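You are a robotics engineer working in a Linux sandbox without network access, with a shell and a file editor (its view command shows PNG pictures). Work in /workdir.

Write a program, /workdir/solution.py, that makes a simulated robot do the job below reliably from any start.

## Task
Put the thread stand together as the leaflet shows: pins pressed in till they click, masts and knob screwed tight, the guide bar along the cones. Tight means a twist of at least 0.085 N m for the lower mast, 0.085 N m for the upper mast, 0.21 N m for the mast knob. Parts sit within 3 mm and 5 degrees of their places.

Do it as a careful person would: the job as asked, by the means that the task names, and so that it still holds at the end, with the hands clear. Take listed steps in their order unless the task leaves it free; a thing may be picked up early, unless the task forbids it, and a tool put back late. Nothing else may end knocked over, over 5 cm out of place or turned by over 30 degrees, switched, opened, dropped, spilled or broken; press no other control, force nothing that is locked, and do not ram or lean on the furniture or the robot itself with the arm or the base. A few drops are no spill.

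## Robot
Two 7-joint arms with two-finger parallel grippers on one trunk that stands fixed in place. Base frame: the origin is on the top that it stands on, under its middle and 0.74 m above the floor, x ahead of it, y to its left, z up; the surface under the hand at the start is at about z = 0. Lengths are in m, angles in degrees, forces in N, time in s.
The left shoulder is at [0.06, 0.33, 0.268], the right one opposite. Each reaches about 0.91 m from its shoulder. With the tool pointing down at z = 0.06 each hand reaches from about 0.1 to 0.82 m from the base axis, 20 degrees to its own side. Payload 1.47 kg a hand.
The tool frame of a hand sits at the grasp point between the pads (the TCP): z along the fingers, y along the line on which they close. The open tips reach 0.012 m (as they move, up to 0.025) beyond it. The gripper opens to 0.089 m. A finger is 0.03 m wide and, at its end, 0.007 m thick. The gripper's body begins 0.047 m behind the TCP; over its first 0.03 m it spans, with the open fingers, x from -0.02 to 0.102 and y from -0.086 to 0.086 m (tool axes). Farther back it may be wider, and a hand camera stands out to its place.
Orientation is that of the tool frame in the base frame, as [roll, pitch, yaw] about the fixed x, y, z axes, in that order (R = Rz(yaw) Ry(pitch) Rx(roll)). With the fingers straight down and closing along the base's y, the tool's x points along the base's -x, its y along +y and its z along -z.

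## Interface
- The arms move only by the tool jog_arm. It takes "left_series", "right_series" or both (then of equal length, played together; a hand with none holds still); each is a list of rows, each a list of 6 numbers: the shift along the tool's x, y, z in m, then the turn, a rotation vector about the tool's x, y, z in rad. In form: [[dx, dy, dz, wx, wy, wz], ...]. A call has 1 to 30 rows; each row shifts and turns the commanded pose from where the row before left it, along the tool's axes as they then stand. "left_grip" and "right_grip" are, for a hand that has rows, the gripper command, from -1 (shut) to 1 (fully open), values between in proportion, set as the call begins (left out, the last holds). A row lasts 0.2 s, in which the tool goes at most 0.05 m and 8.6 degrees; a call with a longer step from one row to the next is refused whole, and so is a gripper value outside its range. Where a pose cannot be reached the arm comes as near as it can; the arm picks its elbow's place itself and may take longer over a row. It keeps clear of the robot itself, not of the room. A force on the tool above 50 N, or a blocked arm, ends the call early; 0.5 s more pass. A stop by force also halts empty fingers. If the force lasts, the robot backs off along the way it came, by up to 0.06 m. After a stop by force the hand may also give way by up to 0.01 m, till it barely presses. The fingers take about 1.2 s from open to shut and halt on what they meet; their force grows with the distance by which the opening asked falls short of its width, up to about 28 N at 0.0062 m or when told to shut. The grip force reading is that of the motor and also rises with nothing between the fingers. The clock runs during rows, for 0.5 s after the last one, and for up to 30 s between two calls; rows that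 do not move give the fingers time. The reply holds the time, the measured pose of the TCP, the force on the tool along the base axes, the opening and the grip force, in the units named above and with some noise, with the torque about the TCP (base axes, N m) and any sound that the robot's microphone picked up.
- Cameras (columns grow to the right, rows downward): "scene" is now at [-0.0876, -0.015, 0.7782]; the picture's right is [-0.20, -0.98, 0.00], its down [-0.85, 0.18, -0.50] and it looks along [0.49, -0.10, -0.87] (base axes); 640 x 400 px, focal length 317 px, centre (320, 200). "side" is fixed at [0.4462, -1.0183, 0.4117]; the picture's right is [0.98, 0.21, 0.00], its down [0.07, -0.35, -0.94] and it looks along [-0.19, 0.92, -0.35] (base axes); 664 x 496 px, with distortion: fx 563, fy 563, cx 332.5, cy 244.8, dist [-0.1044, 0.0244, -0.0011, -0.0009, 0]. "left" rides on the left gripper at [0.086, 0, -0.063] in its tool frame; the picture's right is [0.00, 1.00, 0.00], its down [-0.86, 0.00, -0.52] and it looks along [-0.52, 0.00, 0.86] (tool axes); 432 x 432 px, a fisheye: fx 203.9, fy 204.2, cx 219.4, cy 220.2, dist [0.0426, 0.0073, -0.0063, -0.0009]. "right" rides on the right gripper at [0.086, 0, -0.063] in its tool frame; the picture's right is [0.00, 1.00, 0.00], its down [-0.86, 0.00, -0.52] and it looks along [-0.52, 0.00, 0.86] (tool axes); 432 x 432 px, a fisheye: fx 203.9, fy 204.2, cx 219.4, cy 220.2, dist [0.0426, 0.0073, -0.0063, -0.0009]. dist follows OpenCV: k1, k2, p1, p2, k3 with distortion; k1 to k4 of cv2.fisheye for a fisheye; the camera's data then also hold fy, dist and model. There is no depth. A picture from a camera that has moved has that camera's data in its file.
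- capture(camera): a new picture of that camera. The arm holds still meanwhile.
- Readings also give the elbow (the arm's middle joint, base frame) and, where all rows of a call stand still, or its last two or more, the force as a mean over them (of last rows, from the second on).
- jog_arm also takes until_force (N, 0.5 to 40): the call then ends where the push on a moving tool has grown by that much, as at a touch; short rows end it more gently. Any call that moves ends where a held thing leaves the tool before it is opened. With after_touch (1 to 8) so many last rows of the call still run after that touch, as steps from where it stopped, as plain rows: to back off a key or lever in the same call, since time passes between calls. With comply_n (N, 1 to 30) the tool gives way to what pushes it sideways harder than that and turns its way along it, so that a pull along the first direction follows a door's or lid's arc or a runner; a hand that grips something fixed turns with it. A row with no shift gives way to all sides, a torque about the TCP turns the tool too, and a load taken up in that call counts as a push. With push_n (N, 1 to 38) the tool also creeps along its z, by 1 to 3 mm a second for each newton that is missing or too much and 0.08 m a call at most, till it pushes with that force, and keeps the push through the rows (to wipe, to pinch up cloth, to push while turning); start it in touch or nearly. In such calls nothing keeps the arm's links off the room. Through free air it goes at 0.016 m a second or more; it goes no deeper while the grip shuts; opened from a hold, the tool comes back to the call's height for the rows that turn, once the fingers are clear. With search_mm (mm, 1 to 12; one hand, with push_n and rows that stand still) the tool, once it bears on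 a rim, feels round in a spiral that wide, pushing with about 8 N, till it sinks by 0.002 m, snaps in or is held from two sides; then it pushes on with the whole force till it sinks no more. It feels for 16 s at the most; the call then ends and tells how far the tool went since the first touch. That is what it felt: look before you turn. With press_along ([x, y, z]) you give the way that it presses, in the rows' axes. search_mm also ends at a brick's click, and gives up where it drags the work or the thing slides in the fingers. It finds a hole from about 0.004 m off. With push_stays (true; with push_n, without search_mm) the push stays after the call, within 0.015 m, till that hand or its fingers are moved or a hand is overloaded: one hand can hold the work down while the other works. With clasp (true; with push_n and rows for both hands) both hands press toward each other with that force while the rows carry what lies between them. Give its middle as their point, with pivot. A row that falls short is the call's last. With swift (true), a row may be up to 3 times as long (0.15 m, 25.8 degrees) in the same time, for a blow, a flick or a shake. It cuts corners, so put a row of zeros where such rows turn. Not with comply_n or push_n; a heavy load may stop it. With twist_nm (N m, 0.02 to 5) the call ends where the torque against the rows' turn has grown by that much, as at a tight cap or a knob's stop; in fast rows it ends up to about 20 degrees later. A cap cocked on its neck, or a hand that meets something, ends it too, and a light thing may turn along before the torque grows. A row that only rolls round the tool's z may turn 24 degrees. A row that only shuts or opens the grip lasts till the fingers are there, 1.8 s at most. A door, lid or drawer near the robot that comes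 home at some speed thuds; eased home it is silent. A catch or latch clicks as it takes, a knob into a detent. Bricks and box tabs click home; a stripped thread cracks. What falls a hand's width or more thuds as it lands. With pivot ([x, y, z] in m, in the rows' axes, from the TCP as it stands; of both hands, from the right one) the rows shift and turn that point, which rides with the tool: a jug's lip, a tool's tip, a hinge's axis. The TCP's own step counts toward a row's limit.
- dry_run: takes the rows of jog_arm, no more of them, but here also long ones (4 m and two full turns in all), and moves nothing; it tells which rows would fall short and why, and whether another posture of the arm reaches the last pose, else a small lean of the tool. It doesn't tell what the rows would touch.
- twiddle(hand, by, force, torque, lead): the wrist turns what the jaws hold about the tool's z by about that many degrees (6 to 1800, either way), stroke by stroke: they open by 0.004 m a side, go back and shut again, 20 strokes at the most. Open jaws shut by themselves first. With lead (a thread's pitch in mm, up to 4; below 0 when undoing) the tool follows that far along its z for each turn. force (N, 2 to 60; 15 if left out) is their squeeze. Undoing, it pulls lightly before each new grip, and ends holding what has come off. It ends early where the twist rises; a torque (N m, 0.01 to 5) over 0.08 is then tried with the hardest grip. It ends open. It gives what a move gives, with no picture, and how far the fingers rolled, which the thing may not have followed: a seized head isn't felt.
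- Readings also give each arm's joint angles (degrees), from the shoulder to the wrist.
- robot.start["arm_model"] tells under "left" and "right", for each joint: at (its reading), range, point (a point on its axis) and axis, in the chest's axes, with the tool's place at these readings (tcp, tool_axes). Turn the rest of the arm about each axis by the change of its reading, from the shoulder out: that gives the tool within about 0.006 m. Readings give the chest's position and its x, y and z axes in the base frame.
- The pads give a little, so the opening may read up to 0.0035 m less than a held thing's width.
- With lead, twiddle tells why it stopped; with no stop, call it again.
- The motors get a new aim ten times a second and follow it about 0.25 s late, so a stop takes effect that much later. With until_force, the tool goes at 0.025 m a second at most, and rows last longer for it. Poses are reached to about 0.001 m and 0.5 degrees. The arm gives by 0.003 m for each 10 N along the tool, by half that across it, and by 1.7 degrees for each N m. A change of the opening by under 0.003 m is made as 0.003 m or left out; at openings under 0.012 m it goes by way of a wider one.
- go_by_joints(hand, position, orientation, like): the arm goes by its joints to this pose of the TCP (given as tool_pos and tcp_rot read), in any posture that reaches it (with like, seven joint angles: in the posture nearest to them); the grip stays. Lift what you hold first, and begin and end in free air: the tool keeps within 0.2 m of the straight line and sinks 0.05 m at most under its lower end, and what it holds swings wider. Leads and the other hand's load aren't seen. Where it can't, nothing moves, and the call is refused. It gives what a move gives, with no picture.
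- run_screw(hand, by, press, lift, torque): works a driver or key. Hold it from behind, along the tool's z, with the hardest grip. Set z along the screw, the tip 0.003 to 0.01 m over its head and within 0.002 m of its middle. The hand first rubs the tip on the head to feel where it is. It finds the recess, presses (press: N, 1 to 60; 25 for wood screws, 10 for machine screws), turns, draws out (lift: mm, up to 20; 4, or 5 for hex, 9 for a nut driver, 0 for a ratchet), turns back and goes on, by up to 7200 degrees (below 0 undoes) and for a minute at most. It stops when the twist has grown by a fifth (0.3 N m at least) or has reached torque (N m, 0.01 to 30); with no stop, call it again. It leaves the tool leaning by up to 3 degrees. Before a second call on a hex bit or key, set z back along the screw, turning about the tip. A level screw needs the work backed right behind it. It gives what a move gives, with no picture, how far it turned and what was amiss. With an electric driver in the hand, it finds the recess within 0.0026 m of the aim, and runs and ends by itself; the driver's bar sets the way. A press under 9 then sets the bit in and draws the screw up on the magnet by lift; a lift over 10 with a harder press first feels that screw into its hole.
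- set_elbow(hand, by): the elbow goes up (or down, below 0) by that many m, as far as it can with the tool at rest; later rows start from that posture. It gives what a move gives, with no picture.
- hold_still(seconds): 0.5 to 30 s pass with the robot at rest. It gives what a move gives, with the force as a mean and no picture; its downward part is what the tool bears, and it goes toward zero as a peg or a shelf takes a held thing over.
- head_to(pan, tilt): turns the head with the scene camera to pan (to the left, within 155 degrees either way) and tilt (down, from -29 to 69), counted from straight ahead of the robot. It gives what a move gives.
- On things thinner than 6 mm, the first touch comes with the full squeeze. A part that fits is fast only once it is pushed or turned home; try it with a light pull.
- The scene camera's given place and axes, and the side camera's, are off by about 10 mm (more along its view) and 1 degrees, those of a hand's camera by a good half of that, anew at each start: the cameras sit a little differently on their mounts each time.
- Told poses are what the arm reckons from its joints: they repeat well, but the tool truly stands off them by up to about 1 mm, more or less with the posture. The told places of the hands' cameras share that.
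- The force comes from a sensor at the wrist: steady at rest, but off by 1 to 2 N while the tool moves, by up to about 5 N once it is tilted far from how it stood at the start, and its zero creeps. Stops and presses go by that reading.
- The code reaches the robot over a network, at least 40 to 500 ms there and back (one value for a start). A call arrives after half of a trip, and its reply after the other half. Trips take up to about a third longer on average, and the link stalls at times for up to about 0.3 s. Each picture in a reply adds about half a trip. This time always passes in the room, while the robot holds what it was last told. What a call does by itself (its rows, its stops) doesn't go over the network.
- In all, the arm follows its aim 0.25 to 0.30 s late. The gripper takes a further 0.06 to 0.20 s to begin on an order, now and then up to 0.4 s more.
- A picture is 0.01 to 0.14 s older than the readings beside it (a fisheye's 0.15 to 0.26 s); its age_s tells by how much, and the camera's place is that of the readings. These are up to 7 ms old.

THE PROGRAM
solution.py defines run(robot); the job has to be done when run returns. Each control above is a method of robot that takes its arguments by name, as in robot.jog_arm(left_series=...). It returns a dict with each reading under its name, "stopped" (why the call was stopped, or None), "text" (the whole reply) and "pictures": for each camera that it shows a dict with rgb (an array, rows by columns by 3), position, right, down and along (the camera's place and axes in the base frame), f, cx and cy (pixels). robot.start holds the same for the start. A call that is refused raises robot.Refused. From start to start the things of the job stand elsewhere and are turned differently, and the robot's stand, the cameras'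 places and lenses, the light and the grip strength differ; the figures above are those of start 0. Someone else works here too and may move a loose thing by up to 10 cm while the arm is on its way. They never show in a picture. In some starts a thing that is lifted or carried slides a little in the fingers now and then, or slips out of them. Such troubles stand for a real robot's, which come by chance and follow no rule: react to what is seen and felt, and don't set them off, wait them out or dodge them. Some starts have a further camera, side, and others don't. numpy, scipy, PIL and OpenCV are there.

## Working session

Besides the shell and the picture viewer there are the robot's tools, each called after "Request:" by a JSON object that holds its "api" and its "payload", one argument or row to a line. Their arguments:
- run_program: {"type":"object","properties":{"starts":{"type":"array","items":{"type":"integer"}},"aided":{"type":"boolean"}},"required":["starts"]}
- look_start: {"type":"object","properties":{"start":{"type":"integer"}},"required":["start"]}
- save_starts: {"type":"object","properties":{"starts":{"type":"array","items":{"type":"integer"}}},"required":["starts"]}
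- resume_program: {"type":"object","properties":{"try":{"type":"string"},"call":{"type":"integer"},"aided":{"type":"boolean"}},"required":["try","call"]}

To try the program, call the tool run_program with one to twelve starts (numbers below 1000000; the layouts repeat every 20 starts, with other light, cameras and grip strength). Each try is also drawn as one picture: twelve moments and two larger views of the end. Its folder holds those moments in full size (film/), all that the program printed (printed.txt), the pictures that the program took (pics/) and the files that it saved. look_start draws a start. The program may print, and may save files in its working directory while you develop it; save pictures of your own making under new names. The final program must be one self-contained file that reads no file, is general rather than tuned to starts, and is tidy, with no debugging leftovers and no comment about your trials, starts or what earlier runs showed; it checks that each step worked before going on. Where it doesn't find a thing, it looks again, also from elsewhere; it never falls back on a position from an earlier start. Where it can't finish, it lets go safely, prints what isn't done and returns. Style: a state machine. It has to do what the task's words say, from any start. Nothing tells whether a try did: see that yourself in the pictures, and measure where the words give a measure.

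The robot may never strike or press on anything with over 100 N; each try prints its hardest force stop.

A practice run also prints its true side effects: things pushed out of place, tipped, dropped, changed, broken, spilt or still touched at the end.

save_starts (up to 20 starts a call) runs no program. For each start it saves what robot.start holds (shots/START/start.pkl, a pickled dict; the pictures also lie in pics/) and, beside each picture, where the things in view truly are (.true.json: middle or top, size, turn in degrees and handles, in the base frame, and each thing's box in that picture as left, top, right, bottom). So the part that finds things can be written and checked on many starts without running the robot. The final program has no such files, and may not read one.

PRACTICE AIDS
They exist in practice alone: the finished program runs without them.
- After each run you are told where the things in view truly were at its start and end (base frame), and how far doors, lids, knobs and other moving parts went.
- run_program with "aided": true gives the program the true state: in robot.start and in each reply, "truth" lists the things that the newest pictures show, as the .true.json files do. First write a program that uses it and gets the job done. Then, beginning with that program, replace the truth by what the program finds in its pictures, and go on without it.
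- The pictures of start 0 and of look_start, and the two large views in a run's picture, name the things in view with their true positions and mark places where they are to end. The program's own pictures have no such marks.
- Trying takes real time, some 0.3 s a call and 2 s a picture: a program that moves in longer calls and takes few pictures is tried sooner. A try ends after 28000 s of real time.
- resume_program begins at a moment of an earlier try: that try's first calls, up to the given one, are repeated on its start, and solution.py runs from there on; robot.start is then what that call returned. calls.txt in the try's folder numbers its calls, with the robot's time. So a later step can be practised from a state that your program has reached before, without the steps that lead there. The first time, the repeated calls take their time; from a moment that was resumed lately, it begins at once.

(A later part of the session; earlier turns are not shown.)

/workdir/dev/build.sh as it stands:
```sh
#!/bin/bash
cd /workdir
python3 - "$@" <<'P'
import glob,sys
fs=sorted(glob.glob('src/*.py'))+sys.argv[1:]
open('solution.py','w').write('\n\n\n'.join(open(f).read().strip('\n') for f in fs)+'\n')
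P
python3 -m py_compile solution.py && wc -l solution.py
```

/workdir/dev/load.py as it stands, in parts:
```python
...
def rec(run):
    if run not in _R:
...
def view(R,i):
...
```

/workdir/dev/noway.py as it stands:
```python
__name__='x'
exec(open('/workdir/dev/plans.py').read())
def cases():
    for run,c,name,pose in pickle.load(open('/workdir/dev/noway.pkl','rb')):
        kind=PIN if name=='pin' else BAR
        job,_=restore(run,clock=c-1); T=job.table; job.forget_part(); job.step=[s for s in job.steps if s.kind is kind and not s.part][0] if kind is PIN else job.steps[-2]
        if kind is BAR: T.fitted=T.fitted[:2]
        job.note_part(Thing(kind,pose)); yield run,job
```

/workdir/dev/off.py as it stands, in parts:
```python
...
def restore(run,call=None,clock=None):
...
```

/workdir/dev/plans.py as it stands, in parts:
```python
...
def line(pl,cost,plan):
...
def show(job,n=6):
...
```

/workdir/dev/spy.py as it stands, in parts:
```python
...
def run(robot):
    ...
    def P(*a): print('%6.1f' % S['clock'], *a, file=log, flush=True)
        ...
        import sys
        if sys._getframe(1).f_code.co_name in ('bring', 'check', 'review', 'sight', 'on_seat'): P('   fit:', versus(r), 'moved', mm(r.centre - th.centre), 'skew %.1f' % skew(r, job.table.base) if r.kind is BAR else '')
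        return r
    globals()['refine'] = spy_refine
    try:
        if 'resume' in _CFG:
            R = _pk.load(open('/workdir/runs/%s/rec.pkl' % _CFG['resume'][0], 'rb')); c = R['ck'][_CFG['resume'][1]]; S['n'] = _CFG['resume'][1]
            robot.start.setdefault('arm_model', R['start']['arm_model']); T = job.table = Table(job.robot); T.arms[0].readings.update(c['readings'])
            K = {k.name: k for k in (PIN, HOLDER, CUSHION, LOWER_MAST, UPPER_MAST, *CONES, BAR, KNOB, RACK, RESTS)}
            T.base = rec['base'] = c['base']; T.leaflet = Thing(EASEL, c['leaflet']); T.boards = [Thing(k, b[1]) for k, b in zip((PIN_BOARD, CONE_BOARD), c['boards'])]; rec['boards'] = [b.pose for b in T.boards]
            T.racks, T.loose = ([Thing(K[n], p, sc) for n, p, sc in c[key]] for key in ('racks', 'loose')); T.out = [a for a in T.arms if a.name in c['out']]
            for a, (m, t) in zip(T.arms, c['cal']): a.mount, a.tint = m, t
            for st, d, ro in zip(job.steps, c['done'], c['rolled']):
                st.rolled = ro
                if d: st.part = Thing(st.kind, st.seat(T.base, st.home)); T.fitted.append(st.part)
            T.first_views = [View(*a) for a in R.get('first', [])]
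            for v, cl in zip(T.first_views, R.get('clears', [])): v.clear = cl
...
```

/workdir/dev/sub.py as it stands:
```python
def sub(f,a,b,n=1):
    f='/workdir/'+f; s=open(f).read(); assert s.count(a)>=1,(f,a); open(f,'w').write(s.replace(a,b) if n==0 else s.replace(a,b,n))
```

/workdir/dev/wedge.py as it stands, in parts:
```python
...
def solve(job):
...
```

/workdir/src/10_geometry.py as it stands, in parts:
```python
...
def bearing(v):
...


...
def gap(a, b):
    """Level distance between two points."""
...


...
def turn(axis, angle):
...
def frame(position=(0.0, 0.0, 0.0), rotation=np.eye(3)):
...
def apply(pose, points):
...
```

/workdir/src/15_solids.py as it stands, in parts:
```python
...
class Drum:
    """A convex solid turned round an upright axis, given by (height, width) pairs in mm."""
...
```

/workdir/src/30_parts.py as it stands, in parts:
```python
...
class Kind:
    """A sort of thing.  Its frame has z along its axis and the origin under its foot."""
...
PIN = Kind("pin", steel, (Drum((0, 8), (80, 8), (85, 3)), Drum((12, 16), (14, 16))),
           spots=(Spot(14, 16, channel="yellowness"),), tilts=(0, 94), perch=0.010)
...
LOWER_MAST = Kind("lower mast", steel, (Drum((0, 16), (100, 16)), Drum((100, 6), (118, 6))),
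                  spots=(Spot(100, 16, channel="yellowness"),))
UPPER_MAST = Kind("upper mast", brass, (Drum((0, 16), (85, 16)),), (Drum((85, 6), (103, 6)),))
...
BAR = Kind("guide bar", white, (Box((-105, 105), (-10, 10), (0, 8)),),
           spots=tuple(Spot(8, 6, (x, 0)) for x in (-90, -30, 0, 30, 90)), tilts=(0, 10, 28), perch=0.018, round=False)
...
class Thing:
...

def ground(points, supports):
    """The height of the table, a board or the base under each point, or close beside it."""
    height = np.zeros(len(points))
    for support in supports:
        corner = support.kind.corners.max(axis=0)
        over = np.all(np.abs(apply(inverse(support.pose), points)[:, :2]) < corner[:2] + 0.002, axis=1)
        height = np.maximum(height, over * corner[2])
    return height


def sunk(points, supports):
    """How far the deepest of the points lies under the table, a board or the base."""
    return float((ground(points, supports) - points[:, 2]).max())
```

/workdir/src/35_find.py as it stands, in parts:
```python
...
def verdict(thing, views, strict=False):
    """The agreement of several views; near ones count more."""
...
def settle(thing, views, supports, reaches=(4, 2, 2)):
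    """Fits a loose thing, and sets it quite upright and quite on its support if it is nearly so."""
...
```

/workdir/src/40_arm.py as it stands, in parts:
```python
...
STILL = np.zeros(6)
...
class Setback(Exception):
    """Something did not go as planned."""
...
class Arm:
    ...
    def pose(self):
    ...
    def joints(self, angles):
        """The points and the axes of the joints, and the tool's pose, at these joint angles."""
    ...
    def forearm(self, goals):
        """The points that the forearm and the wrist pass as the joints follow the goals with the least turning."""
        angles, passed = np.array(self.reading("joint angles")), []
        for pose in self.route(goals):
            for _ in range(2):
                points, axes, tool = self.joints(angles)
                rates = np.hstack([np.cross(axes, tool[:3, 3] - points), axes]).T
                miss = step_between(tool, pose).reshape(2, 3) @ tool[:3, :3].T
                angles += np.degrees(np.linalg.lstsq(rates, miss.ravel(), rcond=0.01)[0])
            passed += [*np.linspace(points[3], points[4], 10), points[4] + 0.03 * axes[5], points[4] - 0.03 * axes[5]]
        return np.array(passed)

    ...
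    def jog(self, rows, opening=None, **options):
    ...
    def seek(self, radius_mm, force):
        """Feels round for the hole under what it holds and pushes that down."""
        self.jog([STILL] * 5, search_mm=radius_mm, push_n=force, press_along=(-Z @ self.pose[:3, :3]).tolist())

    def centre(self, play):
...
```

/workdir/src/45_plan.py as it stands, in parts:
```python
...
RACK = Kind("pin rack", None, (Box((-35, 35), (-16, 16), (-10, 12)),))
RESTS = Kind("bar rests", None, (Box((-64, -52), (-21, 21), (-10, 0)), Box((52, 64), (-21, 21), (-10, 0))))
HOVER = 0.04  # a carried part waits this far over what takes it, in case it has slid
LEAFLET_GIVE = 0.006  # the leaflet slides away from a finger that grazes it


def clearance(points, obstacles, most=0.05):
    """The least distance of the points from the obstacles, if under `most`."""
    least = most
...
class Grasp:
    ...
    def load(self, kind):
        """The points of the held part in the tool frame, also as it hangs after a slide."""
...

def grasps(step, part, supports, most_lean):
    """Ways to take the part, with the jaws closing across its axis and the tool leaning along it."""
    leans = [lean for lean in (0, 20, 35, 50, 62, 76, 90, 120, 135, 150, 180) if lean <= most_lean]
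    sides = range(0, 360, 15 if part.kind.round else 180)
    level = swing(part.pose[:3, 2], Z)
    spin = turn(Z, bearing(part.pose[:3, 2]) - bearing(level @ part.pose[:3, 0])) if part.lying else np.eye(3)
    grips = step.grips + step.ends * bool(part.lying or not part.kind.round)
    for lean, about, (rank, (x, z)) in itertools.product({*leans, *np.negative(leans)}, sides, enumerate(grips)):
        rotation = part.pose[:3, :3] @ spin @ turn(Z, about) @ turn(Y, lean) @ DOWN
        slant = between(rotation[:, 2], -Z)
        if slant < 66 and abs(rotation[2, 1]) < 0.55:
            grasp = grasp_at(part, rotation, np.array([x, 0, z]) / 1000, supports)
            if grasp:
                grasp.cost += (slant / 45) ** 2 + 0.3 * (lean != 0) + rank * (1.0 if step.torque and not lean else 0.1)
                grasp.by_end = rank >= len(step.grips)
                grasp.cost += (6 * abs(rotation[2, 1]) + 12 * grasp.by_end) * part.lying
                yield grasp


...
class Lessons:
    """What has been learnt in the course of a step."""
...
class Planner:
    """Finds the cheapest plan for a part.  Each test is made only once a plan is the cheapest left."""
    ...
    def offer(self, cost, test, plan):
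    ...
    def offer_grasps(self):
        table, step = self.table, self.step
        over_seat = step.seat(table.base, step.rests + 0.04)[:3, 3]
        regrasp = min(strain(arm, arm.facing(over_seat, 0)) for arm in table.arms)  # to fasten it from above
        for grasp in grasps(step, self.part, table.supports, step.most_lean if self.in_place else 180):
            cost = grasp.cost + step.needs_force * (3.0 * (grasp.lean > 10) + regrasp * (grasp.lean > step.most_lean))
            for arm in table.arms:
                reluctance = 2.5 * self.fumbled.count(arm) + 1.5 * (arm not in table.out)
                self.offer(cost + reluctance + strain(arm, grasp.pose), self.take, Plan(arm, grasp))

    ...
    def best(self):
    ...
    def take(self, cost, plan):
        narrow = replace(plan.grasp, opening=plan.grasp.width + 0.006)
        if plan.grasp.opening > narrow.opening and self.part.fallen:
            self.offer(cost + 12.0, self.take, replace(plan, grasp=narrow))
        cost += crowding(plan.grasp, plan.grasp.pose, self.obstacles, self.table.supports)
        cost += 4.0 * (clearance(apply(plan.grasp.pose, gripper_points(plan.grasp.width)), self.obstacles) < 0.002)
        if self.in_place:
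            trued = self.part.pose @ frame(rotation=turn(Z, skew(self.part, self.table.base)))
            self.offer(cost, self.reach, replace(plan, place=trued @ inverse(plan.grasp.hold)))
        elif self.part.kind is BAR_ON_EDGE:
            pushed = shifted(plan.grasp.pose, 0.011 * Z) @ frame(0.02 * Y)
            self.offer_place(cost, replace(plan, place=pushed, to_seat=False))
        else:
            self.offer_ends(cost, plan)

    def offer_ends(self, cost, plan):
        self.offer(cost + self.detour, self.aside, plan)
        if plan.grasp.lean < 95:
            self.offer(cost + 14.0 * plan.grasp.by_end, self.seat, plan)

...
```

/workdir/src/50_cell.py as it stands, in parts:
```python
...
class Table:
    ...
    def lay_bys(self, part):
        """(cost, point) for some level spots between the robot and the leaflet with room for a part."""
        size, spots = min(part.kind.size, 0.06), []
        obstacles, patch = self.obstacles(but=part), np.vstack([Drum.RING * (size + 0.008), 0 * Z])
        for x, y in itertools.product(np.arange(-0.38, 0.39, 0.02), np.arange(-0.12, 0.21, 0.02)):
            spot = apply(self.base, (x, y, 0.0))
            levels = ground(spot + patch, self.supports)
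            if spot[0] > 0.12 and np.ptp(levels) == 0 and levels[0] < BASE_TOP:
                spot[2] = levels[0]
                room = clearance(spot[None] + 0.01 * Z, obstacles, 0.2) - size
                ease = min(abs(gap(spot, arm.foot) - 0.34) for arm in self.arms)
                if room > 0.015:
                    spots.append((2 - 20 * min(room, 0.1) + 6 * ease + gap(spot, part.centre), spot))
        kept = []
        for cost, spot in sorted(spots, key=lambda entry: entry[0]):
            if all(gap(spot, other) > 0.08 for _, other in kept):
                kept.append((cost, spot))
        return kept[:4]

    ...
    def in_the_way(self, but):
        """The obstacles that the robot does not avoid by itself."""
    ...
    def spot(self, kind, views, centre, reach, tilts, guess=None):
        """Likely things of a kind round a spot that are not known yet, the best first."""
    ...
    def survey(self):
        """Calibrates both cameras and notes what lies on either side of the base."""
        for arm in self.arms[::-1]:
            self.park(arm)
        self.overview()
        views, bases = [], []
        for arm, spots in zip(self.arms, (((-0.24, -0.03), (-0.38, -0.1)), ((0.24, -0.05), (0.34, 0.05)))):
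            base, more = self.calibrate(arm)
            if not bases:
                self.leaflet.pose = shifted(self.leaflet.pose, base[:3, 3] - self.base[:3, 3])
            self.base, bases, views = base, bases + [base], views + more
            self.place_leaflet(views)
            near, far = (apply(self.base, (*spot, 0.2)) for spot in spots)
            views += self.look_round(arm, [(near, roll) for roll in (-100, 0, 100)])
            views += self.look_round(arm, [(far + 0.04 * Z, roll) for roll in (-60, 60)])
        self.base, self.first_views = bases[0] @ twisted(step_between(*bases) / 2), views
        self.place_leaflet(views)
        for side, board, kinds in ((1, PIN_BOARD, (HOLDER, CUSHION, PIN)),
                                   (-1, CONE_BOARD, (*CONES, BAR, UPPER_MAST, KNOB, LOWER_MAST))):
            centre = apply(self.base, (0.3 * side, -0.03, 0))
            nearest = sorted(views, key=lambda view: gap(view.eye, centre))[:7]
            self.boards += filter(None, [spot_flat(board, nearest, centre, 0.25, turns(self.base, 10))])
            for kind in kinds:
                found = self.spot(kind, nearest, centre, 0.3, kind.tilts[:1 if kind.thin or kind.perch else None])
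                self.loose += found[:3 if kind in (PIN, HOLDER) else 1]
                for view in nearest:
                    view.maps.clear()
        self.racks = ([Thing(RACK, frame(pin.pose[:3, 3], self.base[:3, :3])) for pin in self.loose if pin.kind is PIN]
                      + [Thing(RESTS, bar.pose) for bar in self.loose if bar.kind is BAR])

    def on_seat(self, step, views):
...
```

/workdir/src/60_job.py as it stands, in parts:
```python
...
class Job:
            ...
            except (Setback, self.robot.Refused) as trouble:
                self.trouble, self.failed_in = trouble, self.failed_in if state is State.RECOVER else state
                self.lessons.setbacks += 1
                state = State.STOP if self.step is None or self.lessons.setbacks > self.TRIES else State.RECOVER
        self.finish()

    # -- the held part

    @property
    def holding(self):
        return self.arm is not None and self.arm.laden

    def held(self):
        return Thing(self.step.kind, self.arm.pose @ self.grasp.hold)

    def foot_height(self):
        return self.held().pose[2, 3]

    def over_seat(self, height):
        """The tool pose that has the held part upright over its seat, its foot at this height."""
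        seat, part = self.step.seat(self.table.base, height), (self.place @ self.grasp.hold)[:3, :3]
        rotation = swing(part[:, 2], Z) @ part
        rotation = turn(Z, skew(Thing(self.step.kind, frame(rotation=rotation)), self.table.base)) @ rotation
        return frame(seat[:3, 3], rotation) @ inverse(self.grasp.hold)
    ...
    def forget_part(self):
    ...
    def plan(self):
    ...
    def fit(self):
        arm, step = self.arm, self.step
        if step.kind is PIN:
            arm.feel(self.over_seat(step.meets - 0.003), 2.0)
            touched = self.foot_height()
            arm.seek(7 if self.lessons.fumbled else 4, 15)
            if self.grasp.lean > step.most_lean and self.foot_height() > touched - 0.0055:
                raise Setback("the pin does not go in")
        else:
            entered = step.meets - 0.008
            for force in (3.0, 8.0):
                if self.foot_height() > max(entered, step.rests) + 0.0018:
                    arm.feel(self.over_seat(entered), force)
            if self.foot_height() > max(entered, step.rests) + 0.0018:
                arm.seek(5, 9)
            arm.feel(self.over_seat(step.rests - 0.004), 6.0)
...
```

```bash
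cd /workdir && sed -n '/^def settle/,/^def hunches/p' src/35_find.py | head -70; cat > /tmp/k.py <<'E'
exec(open('/workdir/dev/off.py').read())
for run in sys.argv[1:]:
    R=pickle.load(open(f'/workdir/runs/{run}/rec.pkl','rb')); cks=sorted((c['readings']['clock'],k) for k,c in R['ck'].items() if not all(c['done'])); out=[]
    for (t0,k),(t1,_) in zip(cks,cks[1:]):
        job,_=restore(run,call=k); T=job.table; obs=T.in_the_way(job.part); old=new=1
        for j in R['joints']:
            if t0<j[0]<=t1:
                for a,q in zip(T.arms,(j[2],j[1])):
                    p,ax,_=a.joints(np.array(q)); line=np.linspace(p[3],p[4],10)
                    old=min(old,clearance(np.vstack([line,p[4]+.03*ax[5],p[4]-.03*ax[5]]),obs,.2))
                    new=min(new,clearance(np.vstack([line+.035*ax[3],line-.035*ax[3],p[4]+.065*ax[5],p[4]-.065*ax[5]]),obs,.2))
        if new<.08: out.append('%s %.0f>%.0f'%(job.step.name,old*1000,new*1000))
    print(run,out,flush=True)
E
(OMP_NUM_THREADS=1 timeout 200 python /tmp/k.py 031_start{41,42,46,47,51,52,56} 041_start{80,20} > /tmp/w1.txt 2>&1 & OMP_NUM_THREADS=1 timeout 200 python /tmp/k.py 032_start{40,43,44,45,48,49,61,66} 044_start43 > /tmp/w2.txt 2>&1; wait); cat /tmp/w1.txt /tmp/w2.txt
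```

```text
def settle(thing, views, supports, reaches=(4, 2, 2)):
    """Fits a loose thing, and sets it quite upright and quite on its support if it is nearly so."""
    kind = thing.kind
    if kind.round:
        give = 1.0 if kind.thin and thing.tilt < 30 else 12.0
        thing = refine(thing, views, [0.006, 0.006, 0.005, give, give, 10.0], reaches=reaches)
    else:
        roll, pitch = (0.0, 2.0) if thing.tilt < 9 else (3.0, 8.0)
        thing = refine(thing, views, [0.008, 0.006, 0.005, roll, pitch, 10.0], thing.pose[:3, :3], reaches)
    rotation, upright = thing.pose[:3, :3], thing.tilt < (1.5 if not kind.round else 5.0 if kind.size > 0.03 else 9.0)
    if upright:
        rotation = swing(rotation[:, 2], Z) @ rotation
    pose = frame(thing.centre, rotation) @ frame(-kind.middle)
    lifts = [sunk(apply(pose, kind.skin), supports)] + [kind.perch - pose[2, 3]] * (upright and kind.perch > 0)
    lift = min(lifts, key=abs)
    if abs(lift) < 0.004 or upright and -0.0065 < lift < 0.012 or kind is BAR_ON_EDGE:
        spin = 0.0 if upright and kind.round else 3.0
        thing = refine(Thing(kind, shifted(pose, lift * Z)), views, [0.003, 0.003, 0, 0, 0, spin], reaches=(2, 2))
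    odd = min(abs(thing.tilt - tilt) for tilt in kind.tilts) > 20
    doubt = 0.02 * (thing.tilt > 25) + 0.06 * odd + ramp(lift, 0.004, 0.05) + 0.08 * ramp(-lift, 0.004, 0.01)
    doubt += 0.2 * (kind is BAR_ON_EDGE)  # without its holes in sight, it looks like any pale edge
    thing.score = verdict(thing, views, strict=True) - doubt
    return thing


def lengthwise(thing, views):
    """The best pose of a long thing when it is slid along itself or turned end for end."""
    kind = thing.kind
    along, flips = (Z, (0, 180)) if kind.round else (X, (0,))
    guesses = [Thing(kind, thing.pose @ frame(kind.middle + along * slide, turn(X, flip)) @ frame(-kind.middle))
               for slide, flip in itertools.product(np.linspace(-0.4, 0.4, 25) * kind.size, flips)]
    return max(guesses, key=lambda guess: verdict(guess, views, strict=True))


def search(kind, views, centre, reach, level, tilts, free):
    """Rough poses of things of a kind round a spot, the likeliest first; `free` tells where one could be."""
    for tilt in tilts:
        yaws = range(0, 360 if tilt else 180, 6 if kind.thin or not kind.round else 15)
        rotations = [turn(Z, yaw) @ turn(Y, tilt) for yaw in ([0] if kind.round and tilt % 180 == 0 else yaws)]
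        rough = hunches(kind, views, centre, reach, rotations, level, 0.002 if kind.thin and not tilt else 0.004)
        yield from distinct(list(filter(free, rough[:400])), 0.012 if kind.thin else 0.02, 40)[:16 if kind.thin else 9]


def spot_flat(kind, views, centre, reach, rotations):
    """The likeliest place of a big thing on the table, or None."""
    rough = distinct(hunches(kind, views, centre, reach, rotations, kind.corners[:, 2].min(), kind.size / 32), 0.02)
    fitted = [refine(thing, views, [0.015, 0.015, 0, 0, 0, 4], reaches=(12, 8, 5, 3)) for thing in rough[:8]]
    return max((thing for thing in fitted if thing.score > 0.5), key=lambda thing: thing.score, default=None)


def turns(pose, most, tilt=0):
    """Rotations that differ from a pose's by up to `most` about the vertical."""
    return [pose[:3, :3] @ turn(Z, yaw) @ turn(X, tilt) for yaw in range(-most, most + 1, 5)]


def in_fingers(expected, tool, view):
    """A held thing as the hand camera shows it, for it may have slid or, if it is long, swung."""
    ways = (tool[:3, 2], -Z)[:1 + (between(tool[:3, 2], -Z) > 5)]
    poses = [shifted(expected.pose, way * length) for way in ways for length in np.arange(-0.004, 0.04, 0.002)]
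    if not expected.kind.round:
        poses += [turned_about(tool @ frame(0.018 * Z), Y, angle) @ expected.pose for angle in range(-30, 31)]
    slipped = max((Thing(expected.kind, pose) for pose in poses),
                  key=lambda thing: verdict(thing, [view]) - 3 * np.linalg.norm(thing.centre - expected.centre))
    kept, slipped = (refine(thing, [view], [0.0015, 0.0003, 0.003, 0.2, 1.5, 0.2], tool[:3, :3], (3, 2, 2))
                     for thing in (expected, slipped))
    return max(kept, slipped,
               key=lambda thing: thing.score + verdict(thing, [view], strict=True) + 0.15 * (thing is kept))
031_start41 ['red cone 84>49', 'blue cone 100>72']
031_start42 []
031_start46 []
031_start47 []
031_start51 []
031_start52 []
031_start56 []
041_start80 ['guide bar 92>69']
041_start20 ['guide bar 101>79']
032_start40 ['blue cone 79>57']
032_start43 []
032_start44 []
032_start45 []
032_start48 ['red cone 95>66']
032_start49 []
032_start61 ['red cone 87>52']
032_start66 []
044_start43 ['left pin 85>57']
```

```bash
cd /workdir && cat > /tmp/k.py <<'E'
exec(open('/workdir/dev/off.py').read())
for run in sys.argv[1:]:
    R=pickle.load(open(f'/workdir/runs/{run}/rec.pkl','rb')); cks=sorted((c['readings']['clock'],k) for k,c in R['ck'].items() if not all(c['done'])); out=[]
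    for (t0,k),(t1,_) in zip(cks,cks[1:]):
        job,_=restore(run,call=k); T=job.table; obs=T.in_the_way(job.part)
        for a,ix in zip(T.arms,(2,1)):
          m=np.ones(4)
          for j in R['joints']:
            if t0<j[0]<=t1:
                    p,ax,_=a.joints(np.array(j[ix])); line=np.linspace(p[3],p[4],10)[:6]
                    m=np.minimum(m,[clearance(np.atleast_2d(x),obs,.2) for x in (line+.035*ax[3],line-.035*ax[3],p[4]+.065*ax[5],p[4]-.065*ax[5])])
          if m.min()<.07: out.append('%s %s %s'%(job.step.name,a.name,(m*1000).round()))
    print(run,out,flush=True)
for a in T.arms: print(a.name,[np.round(x,2) for x in a.joints(np.array([0,-35,0,130,0,85,0.]))[1][[3,5]]])
E
OMP_NUM_THREADS=1 timeout 200 python /tmp/k.py 031_start41 041_start80 032_start{40,48,61} 044_start43
```

```text
031_start41 ['red cone right [181. 200.  49. 121.]']
041_start80 ['guide bar right [200. 200.  69. 175.]']
032_start40 ['blue cone right [200. 200. 153.  57.]']
032_start48 ['red cone right [200. 190.  66. 184.]']
032_start61 ['red cone right [183. 200.  52. 122.]']
044_start43 ['left pin right [122.  57. 148.  58.]']
right [array([-0.,  1., -0.]), array([-0.,  1., -0.])]
left [array([ 0.,  1., -0.]), array([0., 1., 0.])]
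```

```bash
cd /workdir && cat > /tmp/e.py <<'E'
exec(open('dev/sub.py').read())
f='src/40_arm.py'
sub(f,'''            passed += [*np.linspace(points[3], points[4], 10), points[4] + 0.03 * axes[5], points[4] - 0.03 * axes[5]]
''','''            line = np.linspace(points[3], points[4], 10)
            passed += [*line, *(line - 0.035 * axes[3]), points[4] + 0.03 * axes[5], points[4] - 0.065 * axes[5]]
''')
sub(f,'''        """Feels round for the hole under what it holds and pushes that down."""
        self.jog([STILL] * 5, search_mm=radius_mm, push_n=force, press_along=(-Z @ self.pose[:3, :3]).tolist())
''','''        """Feels round for the hole under what it holds and pushes that down; tells whether it sank."""
        start = self.pose
        stop = self.jog([STILL] * 5, search_mm=radius_mm, push_n=force, press_along=(-Z @ start[:3, :3]).tolist())
        return "it sank" in stop or self.pose[2, 3] < start[2, 3] - 0.0055
''')
f='src/60_job.py'
sub(f,'''            touched = self.foot_height()
            arm.seek(7 if self.lessons.fumbled else 4, 15)
            if self.grasp.lean > step.most_lean and self.foot_height() > touched - 0.0055:
                raise Setback("the pin does not go in")
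''','''            if not arm.seek(4, 15) and self.grasp.lean > step.most_lean:
                self.base_located = True  # the pin has swung in the fingers, so it has to be taken anew
                raise Setback("the pin does not go in")
''')
f='src/45_plan.py'
sub(f,'''    @property
    def ends(self):
        """Grips that serve only to draw a long part into the open."""
        if self.kind is BAR:
            return [(x, 20) for x in (86, -86, 100, -100)]
        return [(0, 2000 * self.kind.middle[2] * share) for share in (0.75, 1.0, 0.2, -0.05) if self.kind.thin]

''','')
sub(f,'''RESTS = Kind(''','''PEG = Kind("mast peg", None, (Drum((0, 7), (16, 7)),))
RESTS = Kind(''')
sub(f,'''LEAFLET_GIVE = 0.006  # the leaflet slides away from a finger that grazes it
''','''LEAFLET_GIVE = 0.006  # the leaflet slides away from a finger that grazes it
# Grips, as in a step, that serve to draw a long part into the open.
ENDS = {PIN: [(0, z) for z in (62, 76, 13, 3, 83)], BAR: [(x, 20) for x in (86, -86, 100, -100)],
        LOWER_MAST: [(0, z) for z in (45, 20, 3)], UPPER_MAST: [(0, z) for z in (38, 18, 3)]}
''')
sub(f,'''def grasps(step, part, supports, most_lean):''','''def grasps(step, part, supports, most_lean, ends):''')
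sub(f,'''    grips = step.grips + step.ends * bool(part.lying or not part.kind.round)
    for lean, about, (rank, (x, z)) in itertools.product({*leans, *np.negative(leans)}, sides, enumerate(grips)):
''','''    grips = enumerate(step.grips + ends)
    for lean, about, (rank, (x, z)) in itertools.product({*leans, *np.negative(leans)}, sides, grips):
''')
sub(f,'''(6 * abs(rotation[2, 1]) + 12 * grasp.by_end) * part.lying''','''(6 * abs(rotation[2, 1]) + (8 + 2 * rank) * grasp.by_end) * part.lying''')
sub(f,'''        for grasp in grasps(step, self.part, table.supports, step.most_lean if self.in_place else 180):
''','''        ends = ENDS.get(step.kind, []) if (self.part.fallen or step.kind is BAR) and not self.supposing else []
        for grasp in grasps(step, self.part, table.supports, step.most_lean if self.in_place else 180, ends):
''')
sub(f,'''        if plan.grasp.lean < 95:
''','''        if plan.grasp.lean < 95 and not (plan.grasp.by_end and self.step.needs_force):
''')
sub(f,'''        if plan.grasp.opening > narrow.opening and self.part.fallen:
            self.offer(cost + 12.0,''','''        if plan.grasp.opening > narrow.opening and self.part.fallen and not self.supposing:
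            self.offer(cost + 12.0,''')
f='src/50_cell.py'
sub(f,'''                      + [Thing(RESTS, bar.pose) for bar in self.loose if bar.kind is BAR])
''','''                      + [Thing(PEG, mast.pose) for mast in self.loose if mast.kind in (LOWER_MAST, UPPER_MAST)]
                      + [Thing(RESTS, bar.pose) for bar in self.loose if bar.kind is BAR])
''')
E
python /tmp/e.py; cat > /tmp/k.py <<'E'
exec(open('/workdir/dev/off.py').read())
job,_=restore('044_start66',clock=200); T=job.table
R=rec('044_start66'); P=R['pics']; k=[i for i,p in enumerate(P) if 197<p['clock']<220 and p['state']=='pick'][0]
th=Thing(PIN,P[k]['part']); V=[view(R,i) for i in range(k-3,k)]
print(verdict(th,V,strict=True),th.centre*1000,th.tilt)
for tilt in (None,94):
    fl=Thing(PIN,th.pose@frame(PIN.middle,turn(X,180))@frame(-PIN.middle))
    if tilt: fl=Thing(PIN,frame([.362,-.018,.006],turn(Z,bearing(fl.pose[:3,2]))@turn(Y,93.5))@frame(-PIN.middle))
    s=settle(fl,V,T.supports); print(verdict(fl,V,strict=True),'->',s.score,s.centre*1000,s.tilt,verdict(s,V,strict=True),sunk(apply(s.pose,PIN.skin),T.supports))
E
python /tmp/k.py
```

```text
0.46013435418634896 [363.51 -18.87  11.28] 83.73249864728804
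0.5945251272671676 -> 0.4000325884895936 [363.39 -18.8    9.42] 94.95811147823022 0.5953110492862045 0.012062809196644101
0.5340552675248086 -> 0.37723274516783156 [363.66 -18.56   8.61] 93.4713396492756 0.5829715305193752 0.012543984126171009
```

```bash
cd /workdir && cat dev/cands.sh; sed -n 1,40p dev/cands.py 2>/dev/null | cut -c1-220; cat dev/rep.py | cut -c1-220; ls -la /tmp/c1.pkl
```

```text
#!/bin/bash
cd /workdir; export OMP_NUM_THREADS=1 OPENBLAS_NUM_THREADS=1
python3 dev/cands.py /tmp/c1.pkl $1 22 27 29 31 & python3 dev/cands.py /tmp/c2.pkl $1 34 38 24 28; wait; python3 dev/rep.py /tmp/c1.pkl /tmp/c2.pkl
# caches all settled candidates of the recorded looks: cands.py OUT KINDS RUNS...
exec(open('/workdir/dev/sets.py').read())
LB=pickle.load(open('/workdir/dev/labels.pkl','rb')); out=[]; got=[]
_settle=settle
def settle(*a,**k): got.append(_settle(*a,**k)); return got[-1]
for run,R,g,st,point,T,tb in looks(['019_start'+r for r in sys.argv[3:]]):
    if sys.argv[2]!='all' and not any(st.kind.name.endswith(k) for k in sys.argv[2].split(',')): continue
    if not T and point[2]>.2: continue
    V=[view(R,i) for i in g]; got.clear(); F=tb.spot(st.kind,V,point,point[2]*.95,st.kind.tilts)
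    TP=[q for (r,n,c),q in LB.items() if r==run and n==st.kind.name and any(gap(c,t['centre'])<.0025 for t in T)]
    out.append(dict(run=run,g=g,kind=st.kind.name,h=point[2],true=TP,T=[t['centre'] for t in T],c=[(x.pose,x.score) for x in got if tb.could_be(x)]))
pickle.dump(out,open(sys.argv[1],'wb'))
exec(open('/workdir/dev/sets.py').read())
def label(th,L):
    for q in L['true']:
        t=Thing(th.kind,q); ax=0 if th.kind is BAR else 2; a=between(th.pose[:3,ax],q[:3,ax])
        if th.kind is BAR: a=min(a,180-a)
        if gap(t.centre,th.centre)<.004 and abs(t.centre[2]-th.centre[2])<.008 and a<16: return 0
    return 1 if any(gap(c,th.centre)<.035 for c in L['T']) else 2
def report(LL,verbose=True):
    import collections; M=collections.defaultdict(list)
    for L in LL:
        if not L['true']: continue
        k=KINDS[L['kind']]; b=[0,0,0]
        for q,s in L['c']: l=label(Thing(k,q),L); b[l]=max(b[l],s)
        hi=L['h']>.2
        if hi: b=[max(b[:2]),0,b[2]]
        M[L['kind'].split()[-1] if 'cone' in L['kind'] else L['kind'],hi].append((b,L['run'][-2:]+':%d'%L['g'][0]))
    for key in sorted(M):
        B=np.array([b for b,_ in M[key]]); m=B[:,0]-B[:,1:].max(1)
        print('%-10s %s n%d true %.2f/%.2f false %.2f margin %.2f'%(key[0],'hi' if key[1] else 'lo',len(B),B[B[:,0]>0,0].min(),np.median(B[:,0]),B[:,2].max(),np.median(m)),' '.join('%s(%d,%d,%d)'%(n,*(100*np.array(b))) f
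if __name__=='__main__': report([L for f in sys.argv[1:] for L in pickle.load(open(f,'rb'))])
-rw-r--r-- 1 agent agent 43361 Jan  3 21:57 /tmp/c1.pkl
```

```bash
cd /workdir && time (timeout 270 dev/cands.sh pin,mast,knob 2>&1 | cut -c1-230); cat > /tmp/e.py <<'E'
exec(open('dev/sub.py').read())
f='src/30_parts.py'
sub(f,'''def ground(points, supports):
    """The height of the table, a board or the base under each point, or close beside it."""''','''def ground(points, supports, margin=0.002):
    """The height of the table, a board or the base under each point, or within a margin beside it."""''')
sub(f,'corner[:2] + 0.002, axis=1)','corner[:2] + margin, axis=1)')
sub(f,'def sunk(points, supports):','def sunk(points, supports, margin=0.002):')
sub(f,'(ground(points, supports) - points[:, 2])','(ground(points, supports, margin) - points[:, 2])')
f='src/35_find.py'
sub(f,'''    lifts = [sunk(apply(pose, kind.skin), supports)] + [kind.perch - pose[2, 3]] * (upright and kind.perch > 0)
    lift = min(lifts, key=abs)
''','''    lifts = [sunk(apply(pose, kind.skin), supports, margin) for margin in (0.002, -0.002)]
    lift = min(lifts + [kind.perch - pose[2, 3]] * (upright and kind.perch > 0), key=abs)
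''')
E
python /tmp/e.py; echo after; timeout 270 dev/cands.sh pin,mast,knob 2>&1 | cut -c1-230
```

```text
after
real	4m30.023s
user	0m0.006s
sys	0m0.000s
```

```bash
cd /workdir && pkill -f cands.py; cat > /tmp/k.py <<'E'
exec(open('/workdir/dev/off.py').read())
for a in sys.argv[1:]:
    run,t=a.split(':'); t=float(t); job,_=restore(run,clock=t); T=job.table; job.forget_part()
    R=rec(run); P=R['pics']; k=max(i for i,p in enumerate(P) if p['clock']<=t+.05); V=[view(R,i) for i in range(k-2,k+1)]
    T.first_views=[view(R,i) for i,p in enumerate(P) if p['state']=='survey' and p['cam']!='scene']
    pt=np.mean([P[i]['tool'][:3,3] for i in range(k-2,k+1)],axis=0); t0=time.time()
    tr=[x for i in range(k-2,k+1) for x in P[i]['truth'] if x['name']=='cone pin']
    F=T.spot(PIN,V,pt,pt[2]*.95,PIN.tilts)
    print(a,'h %.2f'%pt[2],'%.0fs'%(time.time()-t0),[('%.2f'%f.score,round(f.tilt),np.round(1000*min((f.centre-x['centre'] for x in tr),key=np.linalg.norm)).astype(int).tolist()) for f in F[:3]],flush=True)
E
export OMP_NUM_THREADS=1 OPENBLAS_NUM_THREADS=1
(timeout 120 python /tmp/k.py 044_start66:197.2 044_start66:238.3 044_start66:701.8 044_start61:1120.8 > /tmp/w1.txt 2>&1 & timeout 120 python /tmp/k.py 044_start49:191.1 044_start49:246.6 044_start49:503.1 044_start45:188.9 > /tmp/w2.txt 2>&1; wait); cat /tmp/w1.txt /tmp/w2.txt
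```

```text
044_start66:197.2 h 0.17 8s [('0.57', 93, [1, 0, 0])]
044_start66:238.3 h 0.16 8s [('0.56', 95, [2, -1, 1])]
044_start66:701.8 h 0.26 6s []
044_start61:1120.8 h 0.17 7s []
044_start49:191.1 h 0.16 8s [('0.47', 89, [-1, 1, 0]), ('0.37', 101, [145, -166, -1])]
044_start49:246.6 h 0.16 8s [('0.50', 94, [0, 1, 2])]
044_start49:503.1 h 0.17 8s [('0.47', 98, [1, 0, 0]), ('0.36', 89, [103, -45, 4]), ('0.33', 89, [105, -74, 4])]
044_start45:188.9 h 0.17 7s [('0.54', 80, [1, -1, 1])]
```

```bash
cd /workdir && sed -i 's/KNOB, RACK, RESTS)}/KNOB, RACK, RESTS, PEG)}/' dev/off.py dev/spy.py && cat > /tmp/e.py <<'E'
exec(open('dev/sub.py').read())
f='src/50_cell.py'
sub(f,'''                if room > 0.015:
                    spots.append((2 - 20 * min(room, 0.1) + 6 * ease + gap(spot, part.centre), spot))
''','''                faint = spot[2] > 0 and part.kind is PIN  # on a pale board
                if room > 0.015:
                    spots.append((2 - 20 * min(room, 0.1) + 6 * ease + 2 * faint + gap(spot, part.centre), spot))
''')
E
python /tmp/e.py
cat > /tmp/k.py <<'E'
import sys; sys.argv=sys.argv[:1]
exec(open('/workdir/dev/wedge.py').read())
exec(open('/workdir/dev/noway.py').read().split('\n',2)[2])
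for run,job in cases(): print(run,job.step.name,solve(job))
for run in ('041_start80','041_start20'):
    R=pickle.load(open(f'/workdir/runs/{run}/rec.pkl','rb')); k=[k for k,c in R['ck'].items() if sum(c['done'])==12 and c['state']=='next'][-1]
    job,_=restore(run,call=k); show(job,1); print([l.strip()[:110] for l in open(f'/workdir/runs/{run}/log.txt') if 'ASIDE' in l and 'w 20' in l][:1],solve(job))
E
C='[(0,0),(0,1),(1,2),(1,3),(2,4),(2,5),(7,0),(11,0)]'
(timeout 200 python dev/wedge.py "$C" 032_start61 032_start43 032_start48 032_start49 032_start66 > /tmp/w1.txt 2>&1 &  timeout 200 python /tmp/k.py > /tmp/w2.txt 2>&1; wait); cat /tmp/w1.txt /tmp/w2.txt
```

```text
61 0.0:S 0.1:NONE 1.2:S 1.3:S 2.4:S 2.5:dnS 7.0:deS 11.0:Sn 20s
43 0.0:S 0.1:S 1.2:Sn 1.3:S 2.4:deS 2.5:S 7.0:dS 11.0:dS 15s
48 0.0:denS 0.1:S 1.2:dS 1.3:S 2.4:dS 2.5:S 7.0:dS 11.0:NONE 21s
49 0.0:S 0.1:deS 1.2:S 1.3:dS 2.4:dS 2.5:dS 7.0:S 11.0:NONE 17s
66 0.0:denS 0.1:NONE 1.2:deS 1.3:S 2.4:S 2.5:S 7.0:S 11.0:NONE 16s
043_start70 left pin deS
043_start79 middle pin deS
043_start74 middle pin deS
043_start71 left pin NONE
043_start63 guide bar NONE
part guide bar [ 0.17 -0.36  0.02] top bearing -94 tilt 0 base [ 0.25 -0.08] 83
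seat    5.2 right lean  35 end 0 slant 35->35 roll  -64->  34 strain 1.7->0.5 crowd 0.2->0.0 at [ 0.3  -0.08] dir -97 t 0.2 n 0
['996.4   ASIDE plan right lean 20 slant 20 roll -46->-52 w 20.0 cost 3.96 cpu 0.9'] S
part guide bar [ 0.17 -0.36  0.02] top bearing -93 tilt 0 base [ 0.25 -0.08] 83
seat    5.3 right lean  35 end 0 slant 35->35 roll  -64->  34 strain 1.8->0.5 crowd 0.2->0.0 at [ 0.3  -0.09] dir -97 t 0.2 n 0
['915.4   ASIDE plan right lean 20 slant 20 roll -46->-51 w 20.0 cost 3.96 cpu 1.0'] S
```

```bash
cd /workdir && cat > /tmp/e.py <<'E'
exec(open('dev/sub.py').read())
sub('src/45_plan.py','''LOWER_MAST: [(0, z) for z in (45, 20, 3)], UPPER_MAST: [(0, z) for z in (38, 18, 3)]}''','''LOWER_MAST: [(0, z) for z in (45, 15, 105, -6)], UPPER_MAST: [(0, z) for z in (38, 12, 90, -6)]}''')
E
python /tmp/e.py
cat > /tmp/k.py <<'E'
import sys; sys.argv=sys.argv[:1]
exec(open('/workdir/dev/wedge.py').read())
for run in ('041_start80',):
    R=pickle.load(open(f'/workdir/runs/{run}/rec.pkl','rb')); k=[k for k,c in R['ck'].items() if sum(c['done'])==12 and c['state']=='next'][-1]
    job,_=restore(run,call=k); pl=Planner(job.table,job.step,job.part,Lessons()); pl.offer_grasps(); n=0
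    while n<2:
        c,p=pl.best()
        if p.grasp.by_end: print(line(pl,c,p)); n+=1
E
C='[(11,0),(11,1),(11,2),(7,1)]'
(timeout 200 python dev/wedge.py "$C" 032_start48 032_start49 032_start66 > /tmp/w1.txt 2>&1 &  timeout 200 python /tmp/k.py > /tmp/w2.txt 2>&1; wait); cat /tmp/w1.txt /tmp/w2.txt; dev/build.sh; python -c "import solution"; awk 'length>120{print FILENAME": "FNR}' src/*; python -m pyflakes solution.py 2>/dev/null | head
```

```text
48 11.0:NONE 11.1:S 11.2:dS 7.1:S 8s
49 11.0:NONE 11.1:dS 11.2:S 7.1:denS 13s
66 11.0:NONE 11.1:S 11.2:NONE 7.1:S 10s
up     12.2 right lean  20 end 1 slant 20->20 roll  -46-> -52 strain 0.7->0.0 crowd 0.3->0.0 at [ 0.29 -0.43] dir 90
up     12.3 right lean  20 end 1 slant 20->20 roll  -46-> -78 strain 0.7->0.0 crowd 0.3->0.0 at [ 0.29 -0.43] dir 60
2137 solution.py
```

```bash
cd /workdir && cp -r src bak/src_ctx11b && cp solution.py bak/solution_045_untested.py; grep -n "open(\|pickle\|_CFG" solution.py | head -3
```

```text
1843:    def reopen(self, step):
2053:                    self.reopen(bar)
2115:                self.reopen(step)
```

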